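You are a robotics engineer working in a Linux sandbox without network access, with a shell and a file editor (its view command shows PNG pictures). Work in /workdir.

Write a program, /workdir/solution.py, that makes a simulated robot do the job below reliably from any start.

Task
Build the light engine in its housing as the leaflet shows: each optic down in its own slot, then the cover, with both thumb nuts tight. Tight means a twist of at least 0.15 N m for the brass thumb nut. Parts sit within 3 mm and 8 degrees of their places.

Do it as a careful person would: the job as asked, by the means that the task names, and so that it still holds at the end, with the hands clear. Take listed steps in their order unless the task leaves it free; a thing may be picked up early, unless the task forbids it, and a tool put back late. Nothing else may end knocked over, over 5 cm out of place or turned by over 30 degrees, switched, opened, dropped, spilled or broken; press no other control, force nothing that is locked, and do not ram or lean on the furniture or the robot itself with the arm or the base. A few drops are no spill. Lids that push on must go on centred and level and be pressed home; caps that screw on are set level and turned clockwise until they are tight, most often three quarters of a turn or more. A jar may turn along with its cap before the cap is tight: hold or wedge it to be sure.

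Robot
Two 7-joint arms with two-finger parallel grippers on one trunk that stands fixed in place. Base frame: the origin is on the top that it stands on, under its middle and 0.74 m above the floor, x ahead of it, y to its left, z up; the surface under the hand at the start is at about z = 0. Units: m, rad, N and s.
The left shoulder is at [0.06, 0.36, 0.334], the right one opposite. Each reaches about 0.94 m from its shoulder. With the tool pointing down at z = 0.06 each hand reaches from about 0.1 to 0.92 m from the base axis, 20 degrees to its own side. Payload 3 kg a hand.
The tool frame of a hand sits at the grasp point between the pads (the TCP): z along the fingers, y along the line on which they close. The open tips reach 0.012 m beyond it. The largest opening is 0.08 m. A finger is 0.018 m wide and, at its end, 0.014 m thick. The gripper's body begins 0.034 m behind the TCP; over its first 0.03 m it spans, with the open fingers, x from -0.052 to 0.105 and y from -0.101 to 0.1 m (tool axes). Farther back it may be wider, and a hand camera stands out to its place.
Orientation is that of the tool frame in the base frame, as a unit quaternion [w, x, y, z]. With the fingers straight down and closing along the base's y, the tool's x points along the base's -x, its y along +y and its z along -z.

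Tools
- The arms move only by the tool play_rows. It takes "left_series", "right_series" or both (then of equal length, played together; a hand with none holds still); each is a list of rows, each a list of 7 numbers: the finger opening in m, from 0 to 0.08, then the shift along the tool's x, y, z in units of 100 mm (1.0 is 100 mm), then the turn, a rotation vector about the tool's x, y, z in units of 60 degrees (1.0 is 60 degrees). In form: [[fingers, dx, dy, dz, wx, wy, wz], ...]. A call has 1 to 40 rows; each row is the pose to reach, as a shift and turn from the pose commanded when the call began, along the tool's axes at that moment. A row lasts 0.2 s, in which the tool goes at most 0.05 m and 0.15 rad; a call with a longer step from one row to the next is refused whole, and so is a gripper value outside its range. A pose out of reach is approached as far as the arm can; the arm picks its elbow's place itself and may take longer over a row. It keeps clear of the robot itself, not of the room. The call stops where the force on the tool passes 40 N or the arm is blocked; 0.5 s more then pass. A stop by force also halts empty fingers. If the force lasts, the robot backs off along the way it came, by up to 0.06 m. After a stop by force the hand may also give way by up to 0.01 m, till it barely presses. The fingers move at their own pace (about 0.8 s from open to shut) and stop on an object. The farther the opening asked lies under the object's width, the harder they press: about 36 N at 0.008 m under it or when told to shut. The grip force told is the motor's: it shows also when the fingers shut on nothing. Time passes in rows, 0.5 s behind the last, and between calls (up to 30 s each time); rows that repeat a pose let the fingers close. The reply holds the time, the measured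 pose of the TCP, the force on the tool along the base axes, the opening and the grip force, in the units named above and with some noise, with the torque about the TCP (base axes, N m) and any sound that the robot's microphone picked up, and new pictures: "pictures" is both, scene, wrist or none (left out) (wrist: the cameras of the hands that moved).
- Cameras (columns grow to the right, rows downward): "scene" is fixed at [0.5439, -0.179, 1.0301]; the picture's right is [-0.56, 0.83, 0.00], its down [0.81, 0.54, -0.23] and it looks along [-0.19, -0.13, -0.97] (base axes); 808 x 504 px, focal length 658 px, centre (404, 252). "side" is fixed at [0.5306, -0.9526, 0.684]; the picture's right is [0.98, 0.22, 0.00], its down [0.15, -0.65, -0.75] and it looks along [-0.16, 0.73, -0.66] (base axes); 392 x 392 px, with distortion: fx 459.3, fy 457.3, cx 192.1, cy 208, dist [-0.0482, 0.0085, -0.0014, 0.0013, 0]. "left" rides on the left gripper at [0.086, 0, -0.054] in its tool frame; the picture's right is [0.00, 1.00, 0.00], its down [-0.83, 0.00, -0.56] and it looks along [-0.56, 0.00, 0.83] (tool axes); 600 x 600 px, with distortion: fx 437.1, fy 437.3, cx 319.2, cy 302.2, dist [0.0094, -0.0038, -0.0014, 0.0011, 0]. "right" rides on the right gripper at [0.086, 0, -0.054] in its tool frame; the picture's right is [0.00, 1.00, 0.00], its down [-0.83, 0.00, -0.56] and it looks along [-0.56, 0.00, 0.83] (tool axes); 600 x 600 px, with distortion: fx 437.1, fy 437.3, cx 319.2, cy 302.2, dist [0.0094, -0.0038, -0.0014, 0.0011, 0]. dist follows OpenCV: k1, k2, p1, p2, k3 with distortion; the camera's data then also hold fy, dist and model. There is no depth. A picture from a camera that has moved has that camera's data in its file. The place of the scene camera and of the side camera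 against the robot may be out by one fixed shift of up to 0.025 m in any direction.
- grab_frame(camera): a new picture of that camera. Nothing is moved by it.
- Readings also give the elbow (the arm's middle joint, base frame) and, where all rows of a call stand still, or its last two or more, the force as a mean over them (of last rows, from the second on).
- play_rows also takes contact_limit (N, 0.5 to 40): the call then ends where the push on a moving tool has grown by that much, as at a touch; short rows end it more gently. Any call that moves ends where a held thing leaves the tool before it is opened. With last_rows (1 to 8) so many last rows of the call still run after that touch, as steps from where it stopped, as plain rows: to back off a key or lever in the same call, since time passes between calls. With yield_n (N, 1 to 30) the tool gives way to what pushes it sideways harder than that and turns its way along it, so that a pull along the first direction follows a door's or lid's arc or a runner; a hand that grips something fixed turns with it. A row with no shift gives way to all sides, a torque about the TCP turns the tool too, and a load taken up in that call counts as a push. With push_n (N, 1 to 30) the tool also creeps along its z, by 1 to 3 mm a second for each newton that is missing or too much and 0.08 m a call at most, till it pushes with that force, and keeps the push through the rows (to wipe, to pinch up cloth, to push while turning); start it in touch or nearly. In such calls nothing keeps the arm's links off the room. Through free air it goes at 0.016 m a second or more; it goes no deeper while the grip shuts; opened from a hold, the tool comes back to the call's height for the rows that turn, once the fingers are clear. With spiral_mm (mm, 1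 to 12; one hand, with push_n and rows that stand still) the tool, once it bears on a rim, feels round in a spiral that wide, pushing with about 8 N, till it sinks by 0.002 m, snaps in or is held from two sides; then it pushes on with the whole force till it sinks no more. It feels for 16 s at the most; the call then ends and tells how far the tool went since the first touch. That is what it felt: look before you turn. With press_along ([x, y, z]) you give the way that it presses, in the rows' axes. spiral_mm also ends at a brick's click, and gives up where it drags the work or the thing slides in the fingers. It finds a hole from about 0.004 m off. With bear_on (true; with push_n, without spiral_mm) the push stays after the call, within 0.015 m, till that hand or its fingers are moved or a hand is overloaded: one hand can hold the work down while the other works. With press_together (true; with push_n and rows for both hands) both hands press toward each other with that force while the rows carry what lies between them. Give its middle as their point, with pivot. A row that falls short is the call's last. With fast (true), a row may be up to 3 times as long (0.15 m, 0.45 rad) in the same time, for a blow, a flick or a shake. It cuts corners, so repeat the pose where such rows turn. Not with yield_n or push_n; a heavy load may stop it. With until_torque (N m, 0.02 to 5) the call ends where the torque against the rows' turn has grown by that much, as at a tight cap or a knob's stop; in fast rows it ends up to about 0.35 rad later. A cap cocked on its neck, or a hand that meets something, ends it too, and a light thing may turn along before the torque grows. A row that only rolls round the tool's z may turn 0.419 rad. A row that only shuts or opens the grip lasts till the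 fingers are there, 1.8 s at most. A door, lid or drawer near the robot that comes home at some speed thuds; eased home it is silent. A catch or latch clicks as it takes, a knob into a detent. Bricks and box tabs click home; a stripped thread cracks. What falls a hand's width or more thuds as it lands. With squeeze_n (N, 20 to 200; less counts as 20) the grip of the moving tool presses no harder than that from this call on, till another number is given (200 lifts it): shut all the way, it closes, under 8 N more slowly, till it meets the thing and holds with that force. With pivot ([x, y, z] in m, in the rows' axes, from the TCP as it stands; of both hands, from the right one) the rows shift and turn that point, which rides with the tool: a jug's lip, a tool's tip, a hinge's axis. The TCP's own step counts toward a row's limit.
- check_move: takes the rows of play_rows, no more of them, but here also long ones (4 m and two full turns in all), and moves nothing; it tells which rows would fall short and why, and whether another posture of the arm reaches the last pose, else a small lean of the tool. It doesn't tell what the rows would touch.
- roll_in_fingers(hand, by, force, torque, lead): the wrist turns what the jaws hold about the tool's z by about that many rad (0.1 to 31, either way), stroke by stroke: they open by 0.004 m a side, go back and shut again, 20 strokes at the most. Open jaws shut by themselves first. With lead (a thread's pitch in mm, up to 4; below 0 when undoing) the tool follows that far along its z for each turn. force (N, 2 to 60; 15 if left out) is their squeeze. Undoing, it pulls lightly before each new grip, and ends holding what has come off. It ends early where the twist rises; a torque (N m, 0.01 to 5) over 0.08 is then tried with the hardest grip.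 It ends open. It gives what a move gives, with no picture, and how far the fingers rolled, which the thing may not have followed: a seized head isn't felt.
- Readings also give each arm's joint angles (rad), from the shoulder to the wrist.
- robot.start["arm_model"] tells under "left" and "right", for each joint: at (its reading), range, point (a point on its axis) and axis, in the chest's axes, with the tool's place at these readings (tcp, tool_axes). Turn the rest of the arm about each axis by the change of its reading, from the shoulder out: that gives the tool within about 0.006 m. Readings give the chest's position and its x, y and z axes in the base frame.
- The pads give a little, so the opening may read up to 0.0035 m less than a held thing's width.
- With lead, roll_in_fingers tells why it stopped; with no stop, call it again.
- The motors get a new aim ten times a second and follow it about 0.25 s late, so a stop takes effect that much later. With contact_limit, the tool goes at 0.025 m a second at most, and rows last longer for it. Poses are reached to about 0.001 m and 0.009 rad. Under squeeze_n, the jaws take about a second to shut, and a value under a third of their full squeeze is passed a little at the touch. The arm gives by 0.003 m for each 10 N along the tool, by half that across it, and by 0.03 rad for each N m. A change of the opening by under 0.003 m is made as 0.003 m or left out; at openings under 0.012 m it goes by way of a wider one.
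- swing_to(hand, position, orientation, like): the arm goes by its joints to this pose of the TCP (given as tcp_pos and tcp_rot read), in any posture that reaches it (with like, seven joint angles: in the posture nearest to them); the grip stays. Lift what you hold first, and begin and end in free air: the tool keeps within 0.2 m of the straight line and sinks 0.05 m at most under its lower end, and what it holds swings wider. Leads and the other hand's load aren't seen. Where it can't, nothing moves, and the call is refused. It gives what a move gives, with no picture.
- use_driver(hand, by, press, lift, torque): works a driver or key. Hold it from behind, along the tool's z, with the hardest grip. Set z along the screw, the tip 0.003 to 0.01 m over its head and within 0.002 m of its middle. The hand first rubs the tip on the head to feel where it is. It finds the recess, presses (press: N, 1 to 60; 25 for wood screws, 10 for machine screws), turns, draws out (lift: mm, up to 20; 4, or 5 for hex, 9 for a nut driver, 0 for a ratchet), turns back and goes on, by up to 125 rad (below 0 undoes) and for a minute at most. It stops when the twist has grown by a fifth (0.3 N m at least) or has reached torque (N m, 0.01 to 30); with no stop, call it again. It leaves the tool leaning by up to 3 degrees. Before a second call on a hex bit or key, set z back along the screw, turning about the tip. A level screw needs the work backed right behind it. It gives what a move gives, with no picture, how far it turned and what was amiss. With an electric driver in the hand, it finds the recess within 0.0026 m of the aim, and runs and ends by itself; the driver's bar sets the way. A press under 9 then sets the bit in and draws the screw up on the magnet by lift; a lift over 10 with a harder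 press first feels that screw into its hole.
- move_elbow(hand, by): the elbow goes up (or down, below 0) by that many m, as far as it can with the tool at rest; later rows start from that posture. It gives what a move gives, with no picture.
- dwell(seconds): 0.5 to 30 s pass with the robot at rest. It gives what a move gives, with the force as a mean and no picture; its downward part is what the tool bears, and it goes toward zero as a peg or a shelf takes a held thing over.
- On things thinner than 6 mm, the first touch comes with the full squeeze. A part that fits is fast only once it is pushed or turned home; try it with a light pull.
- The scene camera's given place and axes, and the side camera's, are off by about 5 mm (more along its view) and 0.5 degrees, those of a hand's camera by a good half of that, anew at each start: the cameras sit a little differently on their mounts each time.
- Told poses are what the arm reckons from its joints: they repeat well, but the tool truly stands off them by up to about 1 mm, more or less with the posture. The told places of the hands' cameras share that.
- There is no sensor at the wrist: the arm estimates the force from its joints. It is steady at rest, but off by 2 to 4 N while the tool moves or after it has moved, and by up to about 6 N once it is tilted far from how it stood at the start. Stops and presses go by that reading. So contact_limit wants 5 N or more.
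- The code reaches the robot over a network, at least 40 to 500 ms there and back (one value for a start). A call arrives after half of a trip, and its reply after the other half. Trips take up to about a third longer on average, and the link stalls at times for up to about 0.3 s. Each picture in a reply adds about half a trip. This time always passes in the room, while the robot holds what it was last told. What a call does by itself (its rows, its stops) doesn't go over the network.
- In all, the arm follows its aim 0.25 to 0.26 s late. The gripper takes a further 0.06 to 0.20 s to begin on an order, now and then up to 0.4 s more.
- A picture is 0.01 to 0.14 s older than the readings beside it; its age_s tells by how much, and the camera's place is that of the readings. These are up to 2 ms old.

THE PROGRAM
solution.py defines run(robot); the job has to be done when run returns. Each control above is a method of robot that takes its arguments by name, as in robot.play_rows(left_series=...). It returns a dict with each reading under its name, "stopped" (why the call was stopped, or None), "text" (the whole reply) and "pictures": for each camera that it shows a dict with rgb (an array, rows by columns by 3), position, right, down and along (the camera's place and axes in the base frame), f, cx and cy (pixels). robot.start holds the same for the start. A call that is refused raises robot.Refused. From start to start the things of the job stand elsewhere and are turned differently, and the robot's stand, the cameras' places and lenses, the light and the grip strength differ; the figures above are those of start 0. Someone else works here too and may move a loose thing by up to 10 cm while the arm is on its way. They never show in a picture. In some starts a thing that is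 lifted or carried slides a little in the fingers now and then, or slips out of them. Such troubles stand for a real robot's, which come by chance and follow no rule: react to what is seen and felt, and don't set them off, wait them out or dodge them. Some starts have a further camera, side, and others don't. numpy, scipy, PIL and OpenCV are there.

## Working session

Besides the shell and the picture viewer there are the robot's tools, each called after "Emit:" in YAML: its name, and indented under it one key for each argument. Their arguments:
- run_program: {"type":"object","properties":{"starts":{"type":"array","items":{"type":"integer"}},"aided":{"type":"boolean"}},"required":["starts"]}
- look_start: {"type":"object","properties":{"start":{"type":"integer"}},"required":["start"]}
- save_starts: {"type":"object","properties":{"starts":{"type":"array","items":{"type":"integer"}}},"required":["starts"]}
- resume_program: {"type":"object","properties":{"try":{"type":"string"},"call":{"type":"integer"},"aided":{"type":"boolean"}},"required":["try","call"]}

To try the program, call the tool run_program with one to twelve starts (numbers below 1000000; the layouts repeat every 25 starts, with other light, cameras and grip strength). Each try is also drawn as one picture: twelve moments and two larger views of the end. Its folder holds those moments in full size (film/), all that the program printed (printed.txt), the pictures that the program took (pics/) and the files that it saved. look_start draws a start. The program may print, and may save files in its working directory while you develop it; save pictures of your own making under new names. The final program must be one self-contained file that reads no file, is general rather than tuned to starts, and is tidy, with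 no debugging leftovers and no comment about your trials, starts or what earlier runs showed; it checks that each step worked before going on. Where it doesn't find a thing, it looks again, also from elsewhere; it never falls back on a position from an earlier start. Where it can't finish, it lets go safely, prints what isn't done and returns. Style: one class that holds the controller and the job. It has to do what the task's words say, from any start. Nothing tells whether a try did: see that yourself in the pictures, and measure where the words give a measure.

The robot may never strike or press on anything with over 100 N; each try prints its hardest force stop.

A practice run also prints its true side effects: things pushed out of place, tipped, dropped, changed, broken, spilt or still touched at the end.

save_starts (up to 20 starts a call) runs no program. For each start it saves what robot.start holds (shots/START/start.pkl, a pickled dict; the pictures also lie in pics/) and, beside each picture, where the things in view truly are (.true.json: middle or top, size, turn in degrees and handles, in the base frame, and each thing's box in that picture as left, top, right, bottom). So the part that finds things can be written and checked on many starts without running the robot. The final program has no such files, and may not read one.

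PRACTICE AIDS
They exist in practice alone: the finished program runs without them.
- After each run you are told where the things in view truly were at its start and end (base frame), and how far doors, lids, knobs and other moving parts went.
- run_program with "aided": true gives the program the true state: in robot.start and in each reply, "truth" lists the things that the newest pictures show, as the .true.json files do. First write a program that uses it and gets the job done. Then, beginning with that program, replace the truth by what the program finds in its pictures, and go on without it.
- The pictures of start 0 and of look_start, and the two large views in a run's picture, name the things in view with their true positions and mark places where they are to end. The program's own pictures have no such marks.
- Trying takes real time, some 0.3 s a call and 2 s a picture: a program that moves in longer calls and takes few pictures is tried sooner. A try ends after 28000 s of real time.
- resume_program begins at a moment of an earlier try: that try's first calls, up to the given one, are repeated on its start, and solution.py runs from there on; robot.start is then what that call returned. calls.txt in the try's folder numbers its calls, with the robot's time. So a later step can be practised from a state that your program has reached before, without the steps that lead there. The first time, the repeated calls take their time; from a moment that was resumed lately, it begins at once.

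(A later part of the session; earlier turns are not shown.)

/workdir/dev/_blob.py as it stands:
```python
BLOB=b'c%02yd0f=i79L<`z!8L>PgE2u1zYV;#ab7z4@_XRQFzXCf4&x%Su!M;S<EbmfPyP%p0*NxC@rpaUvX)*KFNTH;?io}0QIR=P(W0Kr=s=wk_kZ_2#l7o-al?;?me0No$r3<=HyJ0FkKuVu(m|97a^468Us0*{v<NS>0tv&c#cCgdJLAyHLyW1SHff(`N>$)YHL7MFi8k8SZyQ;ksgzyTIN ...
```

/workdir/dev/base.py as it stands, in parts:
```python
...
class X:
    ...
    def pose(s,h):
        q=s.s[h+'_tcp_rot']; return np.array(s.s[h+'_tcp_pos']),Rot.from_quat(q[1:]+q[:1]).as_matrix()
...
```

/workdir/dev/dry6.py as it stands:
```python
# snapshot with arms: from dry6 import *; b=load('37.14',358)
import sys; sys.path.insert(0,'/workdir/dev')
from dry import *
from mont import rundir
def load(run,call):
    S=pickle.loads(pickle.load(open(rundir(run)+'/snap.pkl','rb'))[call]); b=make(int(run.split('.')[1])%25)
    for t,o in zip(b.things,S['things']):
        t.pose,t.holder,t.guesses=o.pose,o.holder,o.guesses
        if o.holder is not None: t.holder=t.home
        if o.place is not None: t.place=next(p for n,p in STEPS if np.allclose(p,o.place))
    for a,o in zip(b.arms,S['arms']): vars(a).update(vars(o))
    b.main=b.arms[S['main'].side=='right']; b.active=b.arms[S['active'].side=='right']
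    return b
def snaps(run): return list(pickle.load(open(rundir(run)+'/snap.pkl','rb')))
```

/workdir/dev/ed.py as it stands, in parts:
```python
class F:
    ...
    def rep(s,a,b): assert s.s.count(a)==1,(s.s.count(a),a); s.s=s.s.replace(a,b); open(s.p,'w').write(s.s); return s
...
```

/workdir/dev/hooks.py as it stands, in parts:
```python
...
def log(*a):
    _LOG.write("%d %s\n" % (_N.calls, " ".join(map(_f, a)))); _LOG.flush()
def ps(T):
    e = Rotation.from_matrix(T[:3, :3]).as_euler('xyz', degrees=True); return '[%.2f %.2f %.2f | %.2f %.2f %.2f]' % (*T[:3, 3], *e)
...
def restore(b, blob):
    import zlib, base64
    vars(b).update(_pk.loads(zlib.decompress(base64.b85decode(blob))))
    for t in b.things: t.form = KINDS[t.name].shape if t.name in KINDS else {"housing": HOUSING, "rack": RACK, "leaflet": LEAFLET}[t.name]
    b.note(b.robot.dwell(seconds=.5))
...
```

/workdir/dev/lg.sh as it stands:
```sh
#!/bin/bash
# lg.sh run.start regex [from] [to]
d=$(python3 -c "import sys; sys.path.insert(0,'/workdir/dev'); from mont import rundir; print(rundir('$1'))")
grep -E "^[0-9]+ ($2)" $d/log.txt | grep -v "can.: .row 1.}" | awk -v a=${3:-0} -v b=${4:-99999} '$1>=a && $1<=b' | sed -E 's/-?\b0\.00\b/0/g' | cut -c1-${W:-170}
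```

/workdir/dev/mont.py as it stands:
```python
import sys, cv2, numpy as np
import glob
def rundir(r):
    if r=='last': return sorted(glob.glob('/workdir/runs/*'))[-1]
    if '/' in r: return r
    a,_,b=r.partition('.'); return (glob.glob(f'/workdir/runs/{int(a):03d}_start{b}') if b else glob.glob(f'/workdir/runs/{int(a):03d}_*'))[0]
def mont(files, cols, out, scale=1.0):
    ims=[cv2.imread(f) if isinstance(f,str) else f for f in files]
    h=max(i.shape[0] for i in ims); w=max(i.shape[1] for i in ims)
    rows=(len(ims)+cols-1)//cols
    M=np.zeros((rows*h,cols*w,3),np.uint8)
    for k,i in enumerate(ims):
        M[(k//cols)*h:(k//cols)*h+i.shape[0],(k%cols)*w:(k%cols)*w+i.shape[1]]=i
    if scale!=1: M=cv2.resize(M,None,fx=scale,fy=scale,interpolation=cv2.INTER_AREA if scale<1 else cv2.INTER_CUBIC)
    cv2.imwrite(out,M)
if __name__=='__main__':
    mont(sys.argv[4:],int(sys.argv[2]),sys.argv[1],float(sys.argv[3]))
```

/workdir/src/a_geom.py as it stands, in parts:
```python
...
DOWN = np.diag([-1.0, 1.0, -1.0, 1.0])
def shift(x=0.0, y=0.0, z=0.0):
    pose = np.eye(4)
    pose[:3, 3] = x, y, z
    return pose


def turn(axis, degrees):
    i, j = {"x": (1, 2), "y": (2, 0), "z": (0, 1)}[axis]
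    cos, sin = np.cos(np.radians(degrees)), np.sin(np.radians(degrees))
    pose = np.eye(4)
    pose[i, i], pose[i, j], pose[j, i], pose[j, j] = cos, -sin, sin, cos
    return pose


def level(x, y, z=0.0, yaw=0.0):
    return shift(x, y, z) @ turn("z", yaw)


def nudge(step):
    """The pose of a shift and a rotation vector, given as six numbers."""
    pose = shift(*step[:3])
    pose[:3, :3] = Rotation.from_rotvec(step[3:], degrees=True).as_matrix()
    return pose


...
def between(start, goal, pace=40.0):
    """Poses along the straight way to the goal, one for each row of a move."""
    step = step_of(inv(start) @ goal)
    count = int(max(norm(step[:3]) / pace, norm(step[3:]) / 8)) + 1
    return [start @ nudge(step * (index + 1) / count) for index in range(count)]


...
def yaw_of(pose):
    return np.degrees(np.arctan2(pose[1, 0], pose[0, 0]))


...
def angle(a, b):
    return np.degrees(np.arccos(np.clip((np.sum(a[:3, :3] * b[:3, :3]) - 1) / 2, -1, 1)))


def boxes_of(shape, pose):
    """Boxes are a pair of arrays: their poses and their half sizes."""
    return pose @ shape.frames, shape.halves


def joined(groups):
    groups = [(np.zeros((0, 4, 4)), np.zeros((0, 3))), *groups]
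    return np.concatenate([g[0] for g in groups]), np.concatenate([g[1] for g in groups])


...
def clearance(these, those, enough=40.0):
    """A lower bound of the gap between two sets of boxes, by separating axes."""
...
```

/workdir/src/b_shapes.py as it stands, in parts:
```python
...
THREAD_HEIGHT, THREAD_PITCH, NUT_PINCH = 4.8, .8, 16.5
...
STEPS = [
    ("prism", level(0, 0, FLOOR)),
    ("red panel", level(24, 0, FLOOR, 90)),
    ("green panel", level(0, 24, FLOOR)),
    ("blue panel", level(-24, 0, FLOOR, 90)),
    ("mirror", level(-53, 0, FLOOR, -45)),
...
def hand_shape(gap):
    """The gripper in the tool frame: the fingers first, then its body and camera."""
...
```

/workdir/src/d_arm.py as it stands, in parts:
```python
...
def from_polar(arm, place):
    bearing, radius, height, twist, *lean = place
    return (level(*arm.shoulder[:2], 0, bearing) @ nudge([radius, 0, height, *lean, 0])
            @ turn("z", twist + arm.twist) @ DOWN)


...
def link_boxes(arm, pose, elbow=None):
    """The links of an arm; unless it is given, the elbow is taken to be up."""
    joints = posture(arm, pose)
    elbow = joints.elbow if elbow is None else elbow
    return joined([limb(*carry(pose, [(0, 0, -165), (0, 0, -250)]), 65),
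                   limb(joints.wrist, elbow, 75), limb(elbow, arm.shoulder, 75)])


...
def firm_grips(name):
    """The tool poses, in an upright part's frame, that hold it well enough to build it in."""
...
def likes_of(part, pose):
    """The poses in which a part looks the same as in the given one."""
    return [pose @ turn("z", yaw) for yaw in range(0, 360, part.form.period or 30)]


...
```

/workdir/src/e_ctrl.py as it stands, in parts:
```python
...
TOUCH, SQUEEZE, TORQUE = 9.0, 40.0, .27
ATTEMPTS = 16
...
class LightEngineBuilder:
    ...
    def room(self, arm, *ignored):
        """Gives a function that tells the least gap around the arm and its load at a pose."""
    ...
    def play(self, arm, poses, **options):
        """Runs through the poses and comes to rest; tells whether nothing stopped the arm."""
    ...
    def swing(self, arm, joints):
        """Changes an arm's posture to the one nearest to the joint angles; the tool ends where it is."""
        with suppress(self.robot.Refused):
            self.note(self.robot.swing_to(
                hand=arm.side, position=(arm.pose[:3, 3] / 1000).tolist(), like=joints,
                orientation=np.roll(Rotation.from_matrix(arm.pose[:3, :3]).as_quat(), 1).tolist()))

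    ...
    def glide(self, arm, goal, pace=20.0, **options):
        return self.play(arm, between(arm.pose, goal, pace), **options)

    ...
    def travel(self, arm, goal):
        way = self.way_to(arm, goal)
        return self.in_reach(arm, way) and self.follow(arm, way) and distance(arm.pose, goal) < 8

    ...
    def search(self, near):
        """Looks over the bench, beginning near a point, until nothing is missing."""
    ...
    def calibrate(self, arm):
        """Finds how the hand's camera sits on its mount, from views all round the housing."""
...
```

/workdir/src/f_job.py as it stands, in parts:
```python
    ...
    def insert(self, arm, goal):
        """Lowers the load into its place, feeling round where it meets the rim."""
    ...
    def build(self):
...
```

```bash
cd /workdir && cat > /tmp/a.py <<'EOF'
import sys; sys.path.insert(0,'/workdir/dev')
from dry6 import *
b=load('37.14',358)
part=next(p for p in b.parts if p.name=='relay lens'); place=next(p for n,p in STEPS if n=='relay lens')
goals=likes_of(part,b.housing.pose@place)
arm=b.main
for k in (7,17,27,42):
  grip=firm_grips(part.name)[k]
  t=goals[0]@grip.pose
  hand=boxes_of(hand_shape(grip.width+6),t)
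  print(ps(grip.pose))
  for o in b.things:
    if o.pose is not None and o is not part:
        c=clearance(joined([hand,link_boxes(arm,t)]),boxes_of(o.form,o.pose),15)
        if c<5: print('  ',o.name,'%.2f'%c,ps(inv(b.housing.pose)@o.pose),o.place is not None)
for o in b.things: print(o.name, ps(inv(b.housing.pose)@o.pose), o.place is not None, o.holder is not None)
EOF
python3 /tmp/a.py; grep -n "def clearance" -A32 src/a_geom.py; cat src/b_shapes.py | sed -n 1,230p
```

```text
[0 0 29 | -180 0 -90]
   housing 2.00 [0 0 -0 | -0 0 -0] False
   green panel 0.67 [1 24 13 | 0 -0 -0] True
[0 -3 29 | -180 0 -90]
   housing 2.00 [0 0 -0 | -0 0 -0] False
   green panel 0.67 [1 24 13 | 0 -0 -0] True
[0 3 29 | -180 0 -90]
   housing 2.00 [0 0 -0 | -0 0 -0] False
   green panel 0.68 [1 24 13 | 0 -0 -0] True
[-3 0 30 | 180 0 180]
   housing 3.00 [0 0 -0 | -0 0 -0] False
   mirror -1.00 [53 -0 12 | 0 0 45] True
   mirror -1.00 [53 68 12 | 0 0 -45] True
housing [0 0 -0 | -0 0 -0] False False
leaflet [-55 240 8 | -0 -0 16] False False
rack [260 13 2 | -0 -0 -34] False False
mirror [-53 0 12 | 0 0 -45] True False
green panel [1 24 13 | 0 -0 -0] True False
lens array [214 5 10 | -0 -0 -34] False True
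pink splitter [232 31 10 | -0 -0 -34] False True
relay lens [250 58 10 | -0 -0 -34] False True
ultraviolet filter [267 85 10 | -0 -0 -34] False True
mirror [53 -0 12 | 0 0 45] True False
condenser [234 -85 10 | -0 -0 -34] False True
red panel [25 0 13 | -0 -0 90] True False
yellow splitter [269 -32 10 | -0 -0 -34] False True
lens array [287 -5 10 | -0 -0 -34] False True
blue panel [-24 0 12 | 0 0 -90] True False
mirror [53 68 12 | 0 0 -45] True False
converter [340 75 10 | -0 -0 -34] False True
cover [-333 109 0 | 0 0 -169] False False
objective [-124 -118 0 | -0 -0 -33] False False
prism [1 0 13 | -0 -0 90] True False
nut [-252 -113 0 | -0 0 39] False False
nut [-193 -178 0 | -0 0 39] False False
100:def clearance(these, those, enough=40.0):
101-    """A lower bound of the gap between two sets of boxes, by separating axes."""
102-    (frames_a, halves_a), (frames_b, halves_b) = these, those
103-    apart = frames_a[:, None, :3, 3] - frames_b[None, :, :3, 3]
104-    outside = np.abs(np.einsum("abi,bij->abj", apart, frames_b[:, :3, :3])) - halves_b
105-    rough = norm(np.maximum(outside, 0), axis=2) - norm(halves_a, axis=1)[:, None]
106-    a, b = np.nonzero(rough < enough)
107-    if not len(a):
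108-        return enough
109-    axes_a, axes_b = frames_a[a, :3, :3], frames_b[b, :3, :3]
110-    rows_a, rows_b = axes_a.transpose(0, 2, 1), axes_b.transpose(0, 2, 1)
111-    crossed = np.cross(rows_a[:, :, None], rows_b[:, None]).reshape(-1, 9, 3)
112-    axes = np.concatenate([rows_a, rows_b, unit(crossed + 1e-7)], axis=1)
113-    gaps = (np.abs(axes @ apart[a, b, :, None])
114-            - np.abs(axes @ axes_a) @ halves_a[a, :, None]
115-            - np.abs(axes @ axes_b) @ halves_b[b, :, None])
116-    return min(enough, gaps.max(axis=(1, 2)).min())
117-
118-
119-def laid(form, pose, height=0.0):
120-    """The nearest pose in which a shape lies at rest on a level surface."""
121-    facets = ConvexHull(form.points - form.middle).equations
122-    axis = np.argmax(np.abs(pose[2, :3]))
123-    base = pose[:3, :3] @ facets[np.argmax(facets[:, axis] / facets[:, 3] * pose[2, axis]), :3]
124-    middle = carry(pose, form.middle)
125-    lean = unit(np.cross(base, (0, 0, -1))) * np.degrees(np.arccos(min(-base[2], 1)))
126-    pose = nudge([*middle, *lean]) @ shift(*-middle) @ pose
127-    return shift(z=height - carry(pose, form.points)[:, 2].min()) @ pose
128-
129-
130-def grounded(form, pose):
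131-    """The pose with the same turn in which a shape touches the table with its middle over the origin."""
132-    return shift(*-carry(pose, form.middle)[:2], -carry(pose, form.points)[:, 2].min()) @ pose
# ---------------------------------------------------------------- shapes

# Colours are ratios to the colour of the table.
BLACK, DARK, GREY, WHITE = (.22, .22, .22), (.4, .4, .4), (.85, .87, .85), (1.45, 1.45, 1.45)
SILVER, GLASS, CYAN = (1.3, 1.32, 1.28), (1.2, 1.3, 1.3), (1.25, 1.38, 1.4)
BEIGE, BRASS = (1.2, 1.15, 1.05), (1.65, 1.3, .48)
RED, GREEN, BLUE = (1.25, .28, .28), (.28, .8, .36), (.25, .45, .95)
ORANGE, PINK = (1.1, .5, .25), (1.4, .65, .9)
YELLOW, PURPLE = (1.4, 1.15, .25), (.65, .35, 1.0)


def solid(frame, half, points, colour, outline):
    """outline tells what shows of the solid's outline: None, all of it ("plain"),
    its long "sides", or the long sides of "bright" paint on a darker ground.
    """
    return Record(frame=frame, half=np.array(half, float), points=carry(frame, points),
                  colour=colour, outline=outline, round=len(points) > 24)


def block(xs, ys, zs, colour=GREY, outline=None, bevel=0.0, at=np.eye(4)):
    low, high = np.sort([xs, ys, zs]).T
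    half = (high - low) / 2
    points = np.concatenate([CORNERS * (half - bevel * (1 - axis)) for axis in np.eye(3)])
    return solid(at @ shift(*(low + half)), half, np.unique(points, axis=0), colour, outline)


def drum(radius, zs, colour=GREY, outline=None, at=np.eye(4)):
    half = (zs[1] - zs[0]) / 2
    points = [(radius * np.cos(a), radius * np.sin(a), z)
              for a in np.radians(np.arange(0, 360, 10)) for z in (-half, half)]
    return solid(at @ shift(z=zs[0] + half), (radius, radius, half), points, colour, outline)


def column(radius, zs, at=np.eye(4)):
    """An eight-sided stand-in for a round obstacle."""
    return [block(span(2 * radius), span(.83 * radius), zs, at=at @ turn("z", yaw))
            for yaw in (0, 45, 90, 135)]


def span(size):
    return -size / 2, size / 2


def shape(solids, period=360):
    """period is the turn about z after which the shape looks the same; 0 if it is round."""
    points = np.concatenate([s.points for s in solids])
    return Record(solids=solids, period=period, points=points,
                  tint=max((s.colour for s in solids if s.outline == "plain"), key=np.ptp, default=GREY),
                  middle=(points.min(axis=0) + points.max(axis=0)) / 2,
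                  frames=np.array([s.frame for s in solids]),
                  halves=np.array([s.half for s in solids]),
                  cores=np.array([s.half * ((.7, .7, 1) if s.round else 1) for s in solids]))


# Flat optics: width, thickness and colour.
PLATES = {
    "red panel": (28, 6, RED), "green panel": (28, 6, GREEN), "blue panel": (28, 6, BLUE),
    "mirror": (42, 5, SILVER), "relay lens": (28, 6, ORANGE),
    "pink splitter": (42, 5, PINK), "yellow splitter": (42, 5, YELLOW),
    "lens array": (36, 6, GLASS), "ultraviolet filter": (36, 5, PURPLE),
    "condenser": (36, 8, BLACK), "converter": (36, 8, BRASS),
}
FLOOR, GUIDE_TOP, POST_TOP, STUD_TOP = 12.0, 27.0, 50.5, 63.0
COVER_THICKNESS = 4.0
SURFACES = (0, COVER_THICKNESS, 8, FLOOR, POST_TOP + COVER_THICKNESS)
# A nut meets its thread at this height over the cover; it is held at NUT_PINCH over its foot.
THREAD_HEIGHT, THREAD_PITCH, NUT_PINCH = 4.8, .8, 16.5

# The leaflet's steps in order, each with its place in the housing. The housing's
# origin lies under the prism; x runs away from the lamp, y away from the objective.
STEPS = [
    ("prism", level(0, 0, FLOOR)),
    ("red panel", level(24, 0, FLOOR, 90)),
    ("green panel", level(0, 24, FLOOR)),
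    ("blue panel", level(-24, 0, FLOOR, 90)),
    ("mirror", level(-53, 0, FLOOR, -45)),
    ("mirror", level(53, 0, FLOOR, 45)),
    ("mirror", level(53, 68, FLOOR, -45)),
    ("relay lens", level(53, 34, FLOOR)),
    ("pink splitter", level(0, 68, FLOOR, -45)),
    ("yellow splitter", level(-53, 68, FLOOR, -45)),
    ("lens array", level(-170, 68, FLOOR, 90)),
    ("lens array", level(-146, 68, FLOOR, 90)),
    ("ultraviolet filter", level(-194, 68, FLOOR, 90)),
    ("condenser", level(-96, 68, FLOOR, 90)),
    ("converter", level(-122, 68, FLOOR, 90)),
    ("objective", level(0, -53, FLOOR)),
    ("cover", level(-62, 68, POST_TOP)),
    ("nut", level(-211, 68, POST_TOP + COVER_THICKNESS)),
    ("nut", level(87, 68, POST_TOP + COVER_THICKNESS)),
]
OPTICS = 16

# The rack has a holder made to measure for each flat optic.
RACK_ROWS = {
    -33: ("mirror", "green panel", "lens array", "pink splitter", "relay lens",
          "ultraviolet filter", "mirror"),
    33: ("condenser", "red panel", "yellow splitter", "lens array", "blue panel",
         "mirror", "converter"),
}
HOLDERS = [(name, level(x, 32 * (index - 3), 8))
           for x, row in RACK_ROWS.items() for index, name in enumerate(row)]


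def guides(width, thickness, height, at, colour):
    return [block((side * (width / 2 - 3.7), side * (width / 2 + 3.3)), span(thickness + 6.6),
                  (0, height), colour, at=at) for side in (-1, 1)]


def plate_solids(name, at=np.eye(4)):
    width, thickness, colour = PLATES[name]
    if "panel" in name:
        windows = [block(span(19), (y, y), (11, 26), WHITE, "sides", at=at) for y in span(thickness + .2)]
        return [block(span(width), span(thickness), (0, 37), WHITE, "plain", 1.3, at),
                block(span(18), span(4.6), (35, 51), colour, "plain", 1, at), *windows]
    return [block(span(width), span(thickness), (0, 38), colour, "plain", .8, at)]


def housing_shape():
    solids = [block((-232, 109), (37, 99), (0, 8), WHITE, bevel=1.2),
              block((-82, 82), (-75, 37), (0, 8), WHITE, bevel=1.2),
              block((-219, 96), (41, 95), (8, FLOOR), DARK),
              block((-79, 79), (-33, 41), (8, FLOOR), DARK),
              block((-26, 26), (-75, -33), (8, FLOOR), DARK, "plain", .5)]
    walls = [((-219, 96), (92, 95)), ((-219, -76), (41, 44)), ((76, 96), (41, 44)),
             ((-79, -76), (-33, 41)), ((76, 79), (-33, 41)),
             ((-79, -27), (-33, -30)), ((27, 79), (-33, -30))]
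    solids += [block(xs, ys, (FLOOR, 22), BLACK) for xs, ys in walls]
    beams = [((-189, -176), (67, 69), WHITE), ((-164, -152), (67, 69), WHITE),
             ((-140, -129), (67, 69), WHITE), ((-115, -103), (67, 69), WHITE),
             ((-89, -62), (67, 69), WHITE), ((-44, -9), (67, 69), YELLOW),
             ((9, 44), (67, 69), RED), ((-54, -52), (9, 59), BLUE), ((-1, 1), (30, 59), GREEN),
             ((52, 54), (9, 28), RED), ((52, 54), (40, 59), RED),
             ((-44, -30), (-1, 1), BLUE), ((30, 44), (-1, 1), RED)]
    solids += [block(xs, ys, (FLOOR + .1, FLOOR + .1), colour, "bright") for xs, ys, colour in beams]
    for name, place in STEPS:
        if name in PLATES:
            width, thickness, colour = PLATES[name]
            solids += guides(width, thickness, GUIDE_TOP - FLOOR, place, DARK)
            if colour is not BLACK:
                solids.append(block(span(width), span(thickness + 3), (.2, .2), colour, "bright", at=place))
        elif name == "nut":
            foot = shift(*place[:2, 3])
            solids += [drum(6.5, (FLOOR, POST_TOP), DARK, at=foot),
                       drum(2.5, (POST_TOP, STUD_TOP), SILVER, at=foot)]
    solids += guides(44, 5, 12, level(0, -25, FLOOR), DARK)
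    solids += [block((8.3, 16.3), (8.3, 16.3), (FLOOR, 19), DARK, at=turn("z", yaw))
               for yaw in (0, 90, 180, 270)]
    return shape(solids)


def rack_shape():
    solids = [block(span(128), span(224), (0, 8), BEIGE, "plain", 1.2)]
    for name, place in HOLDERS:
        solids += guides(*PLATES[name][:2], 9, place, BEIGE)
    return shape(solids)


@lru_cache(maxsize=256)
def hand_shape(gap):
    """The gripper in the tool frame: the fingers first, then its body and camera."""
    fingers = [block(span(width), (side * (gap / 2 + inner), side * (gap / 2 + outer)), zs)
               for side in (-1, 1)
               for width, inner, outer, zs in ((18, 0, 14.5, (-7, 12)), (19, 8, 20, (-15, -7)),
                                               (21, 10, 25, (-24, -15)), (21, 10, 27, (-36, -24)))]
    body = [block(span(42), span(202), (-50, -34)), block(span(50), span(206), (-125, -50)),
            block((-52, 0), span(38), (-88, -42)),
            block((-16, 16), span(34), (-24, 3), at=HAND_CAMERA),
            block((20, 92), span(14), (-100, -68))]
    return Record(frames=np.array([s.frame for s in fingers + body]),
                  halves=np.array([s.half for s in fingers + body]))


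FINGER_BOXES = 8
CAMERA_TILT = 34.0
HAND_CAMERA = shift(86, 0, -54) @ turn("y", -CAMERA_TILT)
HOUSING, RACK = housing_shape(), rack_shape()
EASEL = shift(z=6) @ turn("x", 57)
LEAFLET = shape([block(span(420), (0, 297), (-2, 0), outline="plain", at=EASEL)])
MAST = shape(column(50, (0, 50)) + column(46, (50, 88))
             + [block((-112, 76), span(58), (88, 110)),
                block(span(36), span(36), (0, 900), at=shift(z=105) @ turn("y", -13))])
OUT_OF_BOUNDS = shape([block(span(4000), (460, 900), (0, 1500))])
ARM_BASE = shape(column(76, (0, 60)) + column(68, (60, 240)) + column(120, (240, 400))
                 + [block((-155, 0), span(190), (0, 80)), block((0, 35), span(196), (0, 18))])


def pinch(point, axis, width, cost=0.0):
    """A firm hold on an upright part: the pads meet at the point, closing along the axis."""
    return Record(point=np.array(point, float), axis=np.array(axis, float), width=width, cost=cost)


def part_kinds():
    """For each kind of part its shape, its pinches and how deep it sinks into its place."""
    across, through = (1, 0, 0), (0, 1, 0)
    kinds = {}
    for name, (width, thickness, _) in PLATES.items():
        height, thickness = (50, 4.4) if "panel" in name else (30, thickness)
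        pinches = [pinch((0, y, 29), across, width, abs(y)) for y in (0, -3, 3)]
        pinches += [pinch((x, 0, height), through, thickness, 12 + abs(x)) for x in (0, -3, 3)]
        kinds[name] = Record(shape=shape(plate_solids(name), 180), pinches=pinches, depth=15)
    cross = [block(span(33), span(1), (34.1, 34.1), PINK, "sides", at=turn("z", yaw)) for yaw in (45, 135)]
    kinds["prism"] = Record(
        shape=shape([block(span(26), span(26), (0, 34), CYAN, "plain", .8), *cross], 90),
        pinches=[pinch((0, 0, 26), axis, 26) for axis in (across, through)], depth=7)
    barrel = shift(z=20) @ turn("x", -90)
    kinds["objective"] = Record(
        shape=shape([block(span(44), (25.5, 30.5), (0, 40), GREY, "plain", .8),
                     drum(13.25, (8.7, 25.5), BLACK, "sides", barrel),
                     drum(15, (-9, 8.7), BLACK, "sides", barrel),
                     drum(16, (-5.8, -4.2), SILVER, "plain", barrel),
                     drum(16.75, (-30, -9), DARK, "plain", barrel),
                     block(span(20), (-18, -10), (0, 7), BLACK, "plain", .8)]),
        pinches=[pinch((0, -15, 22), across, 33.5), pinch((0, 28, 32), across, 44, 10)], depth=12)
    ribs = [block(span(260), (side * 17, side * 19), (COVER_THICKNESS, 6.5), DARK) for side in (-1, 1)]
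    kinds["cover"] = Record(
        shape=shape([block(span(316), span(46), (0, COVER_THICKNESS), DARK, "plain"),
                     block(span(70), span(10), (COVER_THICKNESS, 18), DARK, "plain", 1.5), *ribs], 180),
        pinches=[pinch((x, 0, 19.5), through, 10, abs(x) / 2) for x in (0, -13, 13, -26, 26)], depth=12.5)
    kinds["nut"] = Record(
        shape=shape([drum(7, (0, 5), BRASS, "plain"), drum(11, (5, 16), BRASS, "plain"),
                     drum(11, (16, 16.1), BRASS, "plain"), drum(2.3, (16.1, 16.2), BLACK, "plain")], 0),
        pinches=[pinch((0, 0, NUT_PINCH), turn("z", yaw)[:3, 0], 22) for yaw in range(0, 180, 30)], depth=3.7)
    return kinds


KINDS = part_kinds()
# Two lines across the top of the objective's ribbed ring: opposite its foot, and beside that.
RIB_LINES = [[(x, y, 20 + np.sqrt(16.75 ** 2 - x ** 2)) for x in np.arange(-6, 6.1, .5)] for y in (-14.5, -22)]
```

```bash
cd /workdir && python3 - <<'EOF'
import sys; sys.path.insert(0,'dev')
from ed import F
e=F('e')
e.rep("error=np.eye(4), table=None, calibrated=False,","error=np.eye(4), table=None, calibrated=False, housing=None,")
e.rep('''        """Finds how the hand's camera sits on its mount, from views all round the housing."""''','''        """Finds how a hand's camera sits on its mount and where, by that arm's reckoning, the housing is."""''')
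e.rep('''        self.housing.pose, arm.calibrated = start @ nudge(errors[6:]), True
''','''        arm.housing, arm.calibrated = start @ nudge(errors[6:]), True
''')
f=F('f')
f.rep('''        self.calibrate(self.main)
        self.search(''','''        self.calibrate(self.main)
        self.housing.pose = self.main.housing
        self.search(''')
f.rep('''HOUSING, self.housing.pose, (.8, .8, .5, 0, 0, .15), covered)''','''HOUSING, arm.housing, (.8, .8, .5, 0, 0, .15), covered)''')
f.rep('''        return found.pose @ inv(self.housing.pose) @ goal if found.support > .6 else goal''','''        return (found.pose if found.support > .6 else arm.housing) @ inv(self.housing.pose) @ goal''')
EOF
cat dev/ed.py; grep -n "arm.housing\|main.housing" src/*.py | cut -c1-140; W=200 dev/lg.sh 37.42 "STEP|SETBACK|found|STOP s|extra|END|REFUSED|CRASH|option|takes|short|unroll|unwind|elbow|nut " | awk '/STEP cover/{f=1} f' | head -60
```

```text
class F:
    def __init__(s,n): import glob; s.p=glob.glob(f'/workdir/src/{n}_*.py')[0] if len(n)==1 else '/workdir/'+n; s.s=open(s.p).read()
    def rep(s,a,b): assert s.s.count(a)==1,(s.s.count(a),a); s.s=s.s.replace(a,b); open(s.p,'w').write(s.s); return s
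    def cut(s,a,z,b): i=s.s.index(a); j=s.s.index(z,i+1); s.s=s.s[:i]+b+s.s[j:]; open(s.p,'w').write(s.s); return s
src/e_ctrl.py:344:        arm.housing, arm.calibrated = start @ nudge(errors[6:]), True
src/f_job.py:317:        found = fit([self.look(arm)], HOUSING, arm.housing, (.8, .8, .5, 0, 0, .15), covered)
src/f_job.py:319:        return (found.pose if found.support > .6 else arm.housing) @ inv(self.housing.pose) @ goal
src/f_job.py:473:        self.housing.pose = self.main.housing
504 STEP cover
506 option right cover 20.30 [26.00 0 19.50 | 180.00 0 180.00] 10 [66, 401, 20, -66, 0, 0] [24, 362, 70, -114, 0, 0]
523 STEP nut
525 option right nut 11.00 [0 0 16.50 | -180.00 0 -90.00] 22 [73, 448, 16, -45, 0, 0] [53, 341, 71, 38, 0, 0]
538 nut 0.77 181 [-0.02 1.36 5.71 | 0 0 0] [0.50 1.25 31.03 | -179.57 0.32 121.84] [0.232, 0.021, 0.674, 2.901, -0.093, 0.225, 1.218]
541 nut 0.83 200 [1.44 2.17 3.37 | 0 0 0] [1.36 -0.40 19.53 | -179.06 0.76 89.41] [0.658, 0.07, 0.234, 2.883, -0.126, 0.204, 1.805]
542 extra {'right hand out of reach, approached as far as the arm can': 'row 10 (row 10: joint 7 at its end (1 is at the shoulder); short by 0.0 m and 0.052 rad)'}
542 elbow right [2.676, 1.124, -1.395, 2.752, 1.546, 1.1, 2.072] 362.40 [-469.58 -280.93 458.93]
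545 nut 0.76 189 [2.71 0.45 0.77 | 0 0 0] [1.29 -0.47 19.93 | -179.36 0.05 33.13] [2.274, 0.25, -1.145, 2.829, 0.867, 0.314, 2.068]
546 extra {'right hand out of reach, approached as far as the arm can': 'row 3 (row 3: joint 7 at its end (1 is at the shoulder); short by 0.0 m and 0.07 rad)'}
546 elbow right [2.69, 1.19, -1.398, 2.754, 1.588, 1.162, 2.073] 380.37 [-476.81 -286.75 439.04]
549 nut 0.83 195 [0.43 -0.36 0.84 | 0 0 0] [1.86 -0.76 19.43 | 179.45 -0.34 174.56] [2.585, 0.766, -1.353, 2.761, 1.395, 0.768, -0.709]
550 elbow right [2.525, 0.6, -1.304, 2.773, 1.292, 0.606, -2.327] 210.12 [-373.94 -221.11 583.74]
553 nut 0.83 191 [2.68 1.15 0.98 | 0 0 0] [1.86 0.08 17.83 | -179.88 0.54 47.17] [2.262, 0.267, -1.119, 2.824, 0.874, 0.311, 1.831]
554 extra {'right hand out of reach, approached as far as the arm can': 'row 5 (row 5: joint 7 at its end (1 is at the shoulder); short by 0.0 m and 0.105 rad)'}
554 elbow right [2.637, 0.956, -1.368, 2.751, 1.484, 0.932, 2.077] 316.27 [-447.03 -262.67 504.09]
557 extra {'right hand out of reach, approached as far as the arm can': 'row 4 (row 4: joint 7 at its end (1 is at the shoulder); short by 0.01 m and 0.017 rad)'}
557 STEP nut
557 unwind [2.752, 1.307, -1.511, 2.765, 1.525, 1.304, 2.073] [-288.71 144.08 -243.23]
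557 elbow right [2.752, 1.307, -1.511, 2.765, 1.525, 1.304, 2.073] 404.07 [-482.58 -307.88 413.12]
559 short (row 1: joint 7 at its end (1 is at the shoulder); short by 0.013 m and 0.14 rad; another posture of the arm reaches the
559 takes nut 0 77
560 short (row 1: the arm would meet the robot's body; short by 0.01 m and 0.0 rad; another posture of the arm reaches the last po
561 short (row 1: the arm would meet the robot's body; short by 0.031 m and 0.0 rad; another posture of the arm reaches the last p
562 short (row 1: joint 7 at its end (1 is at the shoulder); short by 0.012 m and 0.209 rad; another posture of the arm reaches th
563 short (row 1: joint 7 at its end (1 is at the shoulder); short by 0.019 m and 0.14 rad; another posture of the arm reaches the
564 short (row 1: joint 7 at its end (1 is at the shoulder); short by 0.019 m and 0.14 rad; another posture of the arm reaches the
565 short (row 1: joint 7 at its end (1 is at the shoulder); short by 0.039 m and 0.262 rad; another posture of the arm reaches th
566 short (row 1: joint 7 at its end (1 is at the shoulder); short by 0.039 m and 0.262 rad; another posture of the arm reaches th
567 short (row 1: joint 7 at its end (1 is at the shoulder); short by 0.017 m and 0.122 rad; another posture of the arm reaches th
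568 short (row 1: joint 7 at its end (1 is at the shoulder); short by 0.017 m and 0.122 rad; another posture of the arm reaches th
569 short (row 1: joint 7 at its end (1 is at the shoulder); short by 0.017 m and 0.14 rad; another posture of the arm reaches the
570 short (row 1: joint 7 at its end (1 is at the shoulder); short by 0.017 m and 0.14 rad; another posture of the arm reaches the
571 short (row 1: joint 7 at its end (1 is at the shoulder); short by 0.017 m and 0.14 rad; another posture of the arm reaches the
572 short (row 1: joint 7 at its end (1 is at the shoulder); short by 0.016 m and 0.14 rad; another posture of the arm reaches the
573 short (row 1: joint 7 at its end (1 is at the shoulder); short by 0.017 m and 0.14 rad; another posture of the arm reaches the
574 short (row 1: joint 7 at its end (1 is at the shoulder); short by 0.017 m and 0.14 rad; another posture of the arm reaches the
575 short (row 1: joint 7 at its end (1 is at the shoulder); short by 0.017 m and 0.14 rad; another posture of the arm reaches the
576 short (row 1: joint 7 at its end (1 is at the shoulder); short by 0.017 m and 0.14 rad; another posture of the arm reaches the
577 short (row 1: joint 7 at its end (1 is at the shoulder); short by 0.017 m and 0.14 rad; another posture of the arm reaches the
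578 short (row 1: joint 7 at its end (1 is at the shoulder); short by 0.017 m and 0.14 rad; another posture of the arm reaches the
579 short (row 1: joint 7 at its end (1 is at the shoulder); short by 0.017 m and 0.14 rad; another posture of the arm reaches the
580 short (row 1: joint 7 at its end (1 is at the shoulder); short by 0.016 m and 0.14 rad; another posture of the arm reaches the
581 short (row 1: joint 7 at its end (1 is at the shoulder); short by 0.017 m and 0.14 rad; another posture of the arm reaches the
582 short (row 1: joint 7 at its end (1 is at the shoulder); short by 0.016 m and 0.14 rad; another posture of the arm reaches the
583 short (row 1: joint 7 at its end (1 is at the shoulder); short by 0.016 m and 0.122 rad; another posture of the arm reaches th
584 short (row 1: joint 7 at its end (1 is at the shoulder); short by 0.016 m and 0.14 rad; another posture of the arm reaches the
585 short (row 1: joint 7 at its end (1 is at the shoulder); short by 0.018 m and 0.14 rad; another posture of the arm reaches the
586 short (row 1: joint 7 at its end (1 is at the shoulder); short by 0.018 m and 0.14 rad; another posture of the arm reaches the
587 short (row 1: joint 7 at its end (1 is at the shoulder); short by 0.018 m and 0.14 rad; another posture of the arm reaches the
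588 short (row 1: the arm would meet the robot's body; short by 0.034 m and 0.0 rad; no clear posture reaches the last pose from h
589 short (row 1: joint 7 at its end (1 is at the shoulder); short by 0.02 m and 0.14 rad; another posture of the arm reaches the 
590 short (row 1: joint 7 at its end (1 is at the shoulder); short by 0.024 m and 0.052 rad; another posture of the arm reaches th
591 short (row 1: joint 7 at its end (1 is at the shoulder); short by 0.021 m and 0.14 rad; another posture of the arm reaches the
592 short (row 1: the arm would meet the robot's body; short by 0.01 m and 0.0 rad; another posture of the arm reaches the last po
593 short (row 1: the arm would meet the robot's body; short by 0.01 m and 0.0 rad; another posture of the arm reaches the last po
594 short (row 1: the arm would meet the robot's body; short by 0.01 m and 0.0 rad; another posture of the arm reaches the last po
595 short (row 1: joint 7 at its end (1 is at the shoulder); short by 0.009 m and 0.105 rad; another posture of the arm reaches th
596 short (row 1: the arm would meet the robot's body; short by 0.01 m and 0.0 rad; another posture of the arm reaches the last po
597 short (row 1: joint 7 at its end (1 is at the shoulder); short by 0.004 m and 0.105 rad; another posture of the arm reaches th
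```

```bash
cd /workdir && python3 - <<'EOF'
import pickle
s=pickle.load(open('shots/17/start.pkl','rb'))
for k in ('left','right'):
    m=s['arm_model'][k]; print(k,m['range'],m['axis'][6],m['at'])
EOF
sed -n 1,99p src/a_geom.py; cat dev/x10.py dev/blob.py; ls runs | tail -5; ls runs/* | tail -12
```

```text
left [[-2.86234, 2.86234], [-1.72788, 1.72788], [-2.86234, 2.86234], [0.10472, 3.03687], [-2.86234, 2.86234], [-0.57596, 3.12414], [-3.64774, 2.07694]] [0.0002, 0.0004, 1.0] [0.63373, 0.33144, 0.09913, 1.58808, -0.03368, 1.22365, 0.73862]
right [[-2.86234, 2.86234], [-1.72788, 1.72788], [-2.86234, 2.86234], [0.10472, 3.03687], [-2.86234, 2.86234], [-0.57596, 3.12414], [-3.64774, 2.07694]] [0.0008, 0.0001, -1.0] [-0.34051, -0.37053, 0.00995, 2.52392, 0.00471, 0.98751, -0.33353]
"""Builds the light engine: sixteen optics into their slots, the cover, two thumb nuts.

Every thing is described by a few convex solids. These serve to find it in a
picture, to fit its outline there, and to keep hands and loads clear of it.
Lengths are in millimetres, angles in degrees, poses are 4 x 4 matrices.
"""

from contextlib import suppress
from functools import lru_cache
from itertools import chain, islice, product
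from types import SimpleNamespace as Record

import cv2
import numpy as np
from numpy.linalg import inv, norm
from scipy.optimize import least_squares
from scipy.spatial import ConvexHull
from scipy.spatial.transform import Rotation

# ---------------------------------------------------------------- geometry

CORNERS = np.array(list(product((-1.0, 1.0), repeat=3)))
DOWN = np.diag([-1.0, 1.0, -1.0, 1.0])


def shift(x=0.0, y=0.0, z=0.0):
    pose = np.eye(4)
    pose[:3, 3] = x, y, z
    return pose


def turn(axis, degrees):
    i, j = {"x": (1, 2), "y": (2, 0), "z": (0, 1)}[axis]
    cos, sin = np.cos(np.radians(degrees)), np.sin(np.radians(degrees))
    pose = np.eye(4)
    pose[i, i], pose[i, j], pose[j, i], pose[j, j] = cos, -sin, sin, cos
    return pose


def level(x, y, z=0.0, yaw=0.0):
    return shift(x, y, z) @ turn("z", yaw)


def nudge(step):
    """The pose of a shift and a rotation vector, given as six numbers."""
    pose = shift(*step[:3])
    pose[:3, :3] = Rotation.from_rotvec(step[3:], degrees=True).as_matrix()
    return pose


def step_of(pose):
    return np.r_[pose[:3, 3], Rotation.from_matrix(pose[:3, :3]).as_rotvec(degrees=True)]


def between(start, goal, pace=40.0):
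    """Poses along the straight way to the goal, one for each row of a move."""
    step = step_of(inv(start) @ goal)
    count = int(max(norm(step[:3]) / pace, norm(step[3:]) / 8)) + 1
    return [start @ nudge(step * (index + 1) / count) for index in range(count)]


def carry(pose, points):
    return np.asarray(points) @ pose[:3, :3].T + pose[:3, 3]


def unit(vectors):
    return vectors / np.sqrt(np.square(vectors).sum(axis=-1, keepdims=True) + 1e-18)


def yaw_of(pose):
    return np.degrees(np.arctan2(pose[1, 0], pose[0, 0]))


def slant(pose):
    return np.degrees(np.arccos(np.clip(pose[2, 2], -1, 1)))


def distance(a, b):
    return norm(a[:3, 3] - b[:3, 3])


def angle(a, b):
    return np.degrees(np.arccos(np.clip((np.sum(a[:3, :3] * b[:3, :3]) - 1) / 2, -1, 1)))


def boxes_of(shape, pose):
    """Boxes are a pair of arrays: their poses and their half sizes."""
    return pose @ shape.frames, shape.halves


def joined(groups):
    groups = [(np.zeros((0, 4, 4)), np.zeros((0, 3))), *groups]
    return np.concatenate([g[0] for g in groups]), np.concatenate([g[1] for g in groups])


def lowest(frames, halves):
    return np.min(frames[:, 2, 3] - np.sum(np.abs(frames[:, 2, :3]) * halves, axis=1))


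def DEV_MAIN(b):
    arm=b.arms[1]; arm.gap=0.0
    start=arm.pose.copy()
    print("start",arm.joints,arm.force)
    for z in list(np.arange(2.5,27,2.5))+list(np.arange(26,35.5,1.0)):
        r=b.note(b.robot.play_rows(**b.series(arm,[shift(z=-z)@start]*2),contact_limit=9))
        print("%.1f"%z,"%.1f"%r["time"],arm.joints,arm.force,(arm.pose-start)[:3,3].round(1),(r["stopped"] or "")[:90])
# blob.py run.start call  -> dev/_blob.py
import sys,pickle,zlib,base64; sys.path.insert(0,'/workdir/dev')
from mont import rundir
S=pickle.load(open(rundir(sys.argv[1])+'/snap.pkl','rb')); c=int(sys.argv[2])
if c not in S: print(sorted(S)); sys.exit(1)
open('/workdir/dev/_blob.py','w').write('BLOB=%r\n'%base64.b85encode(zlib.compress(S[c])))
037_start27
037_start34
037_start38
037_start42
037_start43
printed.txt
snap.pkl
solution.py

runs/037_start43:
calls.txt
film.png
log.txt
printed.txt
rec.pkl
snap.pkl
solution.py
```

```bash
cd /workdir && python3 - <<'EOF'
import sys; sys.path.insert(0,'dev')
from ed import F
e=F('e')
e.rep('''        x, y, _ = np.subtract(model["tcp"], model["point"][0])
''','''        x, y, _ = np.subtract(model["tcp"], model["point"][0])
        middle, sense = np.mean(model["range"][6]), np.sign(model["axis"][6][2])
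''')
e.rep('''                      twist=np.degrees(np.mean(model["range"][6])) * np.sign(model["axis"][6][2]))''',
'''                      wrist_middle=middle, wrist_sense=sense, twist=np.degrees(middle) * sense)''')
e.rep('''        if self.travel(arm, from_polar(arm, (arm.bearing, 420, 380, -arm.twist, 0, 0))):
            self.swing(arm, arm.plain)
''','''        for _ in range(4):
            if self.travel(arm, from_polar(arm, (arm.bearing, 420, 380, -arm.twist, 0, 0))):
                break
            eased = shift(z=60) @ arm.pose @ turn("z", .4 * wrist_turn(arm, arm.wrist_middle))
            if self.room(arm)(eased, 80) >= 10:
                self.glide(arm, eased, 5, contact_limit=2 * TOUCH)
            log("eased", arm.joints, arm.pose)  #DEV
        if arm.pose[2, 3] > 250:
            self.swing(arm, arm.plain)
''')
d=F('d')
d.rep('''def strain(arm, *poses):''','''def wrist_turn(arm, joint):
    """The turn about the tool's z that brings an arm's last joint to an angle."""
    return np.degrees(arm.joints[6] - joint) * arm.wrist_sense


def strain(arm, *poses):''')
f=F('f')
f.rep('''        nut, height, stands, yaw = arm.load, THREAD_HEIGHT, 0, yaw_of(arm.pose @ DOWN)''','''        nut, height, stands, wrist = arm.load, THREAD_HEIGHT, 0, arm.joints[6]''')
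f.rep('''            centred = level(*seat[:2, 3], found.pose[2, 3] + NUT_PINCH, yaw) @ DOWN
            self.glide(arm, centred, 3, contact_limit=TOUCH)
''','''            centred = level(*seat[:2, 3], found.pose[2, 3] + NUT_PINCH, yaw_of(arm.pose @ DOWN)) @ DOWN
            back = [centred @ turn("z", share * wrist_turn(arm, wrist)) for share in np.linspace(0, 1, 41)]
            self.play(arm, between(arm.pose, centred, 3) + back, contact_limit=TOUCH)
''')
f.rep('''        self.failures, trouble = [], f"the {name} was moved too often"
        for _ in range(ATTEMPTS):
''','''        self.failures, troubles = [], [f"the {name} was moved too often"]
        for _ in range(ATTEMPTS):
''')
f.rep('''                trouble = setback
        raise RuntimeError(trouble)''','''                troubles.append(str(setback))
                if troubles.count(troubles[-1]) > ATTEMPTS / 2:
                    break
        raise RuntimeError(troubles[-1])''')
EOF
cat dev/x9.py; cat dev/x8.py | head -20; cat build.py
```

```text
def DEV_MAIN(b):
    arm=b.arms[0]; p0=arm.pose.copy(); arm.gap=33; z=[73.5]
    def P(a=0): return level(*p0[:2,3],z[0],yaw_of(p0@DOWN)+160-a)@DOWN
    def nut():
        b.glide(arm,P()); b.look(arm); c=[t for t in _N.truth if "nut" in t["name"] and norm(1000*np.array(t["centre"][:2])-p0[:2,3])<10]
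        if c: z[0]=1000*c[0]["centre"][2]+8.5
        return (c[0]["yaw"],c[0]["centre"][2]) if c else None
    log("N",nut())
    for by,force in [(5,15)]*2+[(2,15)]*2+[(1,3)]*7+[(1,6)]*2+[(1,10)]*2+[(1,15)]*2+[(1,25)]*2:
        r=b.note(b.robot.roll_in_fingers(hand="left",by=by,lead=.8,force=force)); arm.gap=arm.opening
        log("N",by,force,r["fingers rolled"],r["stopped"],nut())
    for k in range(6):
        b.set_gap(arm,0,squeeze_n=200); T=[]
        for a in range(5,61,5) if k<2 else (60,):
            r=b.note(b.robot.play_rows(**b.series(arm,between(arm.pose,P(a))))); T.append(r["left_ft_torque"][2])
        b.set_gap(arm,31); log("N own",np.array(T),nut())
# how the elbow drifts, and what move_elbow / swing_to do about it
def DEV_MAIN(b):
    D=[]
    def tell(arm,tag):
        D.append((arm.side,tag,arm.pose.copy(),list(arm.joints),arm.elbow.copy())); log(tag,arm.side,polar(arm,arm.pose),arm.joints,arm.elbow-posture(arm,arm.pose).elbow)
    def go(arm,place):
        w=arc(arm,polar(arm,arm.pose),np.array(place,float))[1::2]
        for i in range(0,len(w),3):
            b.play(arm,w[i:i+3]); tell(arm,"row")
    def up(arm,by=.1):
        r=b.note(b.robot.move_elbow(hand=arm.side,by=by)); tell(arm,"elbow"); log(r["text"][:150])
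    L,R=b.arms
    for arm in b.arms:
        tell(arm,"start"); go(arm,(polar(arm,arm.pose)[0],330,560,-arm.twist,0,0))
    log(b.robot.check_move(**b.series(L,[shift(z=10)@L.pose])))
    go(R,(-60,460,560,-R.twist,0,0))
    for p in ((-75,330,500,0,0,0),(-75,600,300,100,0,0),(-55,500,300,10,26,34),(-55,500,300,66,17,-44)):
        go(L,p)
        if p[1]>400: up(L); up(L)
    go(L,(-40,330,560,-L.twist,0,0)); up(L)
import sys,glob,re
mode=sys.argv[1] if len(sys.argv)>1 else 'dev'
s=''.join(open(f).read() for f in sorted(glob.glob('/workdir/src/[a-z]_*.py')))
if mode=='final': s=''.join(l for l in s.splitlines(True) if '#DEV' not in l)
else:
    s+=open('/workdir/dev/hooks.py').read()
    for f in sys.argv[2:]: s+=open(f).read()
compile(s,'solution.py','exec'); open('/workdir/solution.py','w').write(s); print(len(s.splitlines()),'lines')
```

```bash
cd /workdir && cat > dev/x11.py <<'EOF'
# go on with the job from a snapshot
def DEV_MAIN(b):
    fresh = [dict(vars(a)) for a in b.arms]
    restore(b, BLOB)
    for a, f in zip(b.arms, fresh):
        for k in ("wrist_middle", "wrist_sense"): setattr(a, k, f[k])
        if not hasattr(a, "housing"): a.housing = b.housing.pose
    for t in b.parts:
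        if t.place is not None: t.place = next(p for n, p in STEPS if np.allclose(p, t.place))
        if t.holder is not None: t.holder = t.home
    b.survey = b.inspect = lambda: None
    b.build()
EOF
python3 dev/blob.py 37.42 557 && python3 build.py dev dev/_blob.py dev/x11.py; sed -n '555,559p' runs/037_start42/calls.txt | cut -c1-150
```

```text
1993 lines
555 1211.3 s move_elbow
556 1212.6 s play_rows
557 1214.0 s play_rows
558 1215.0 s move_elbow
559 1215.2 s check_move
```

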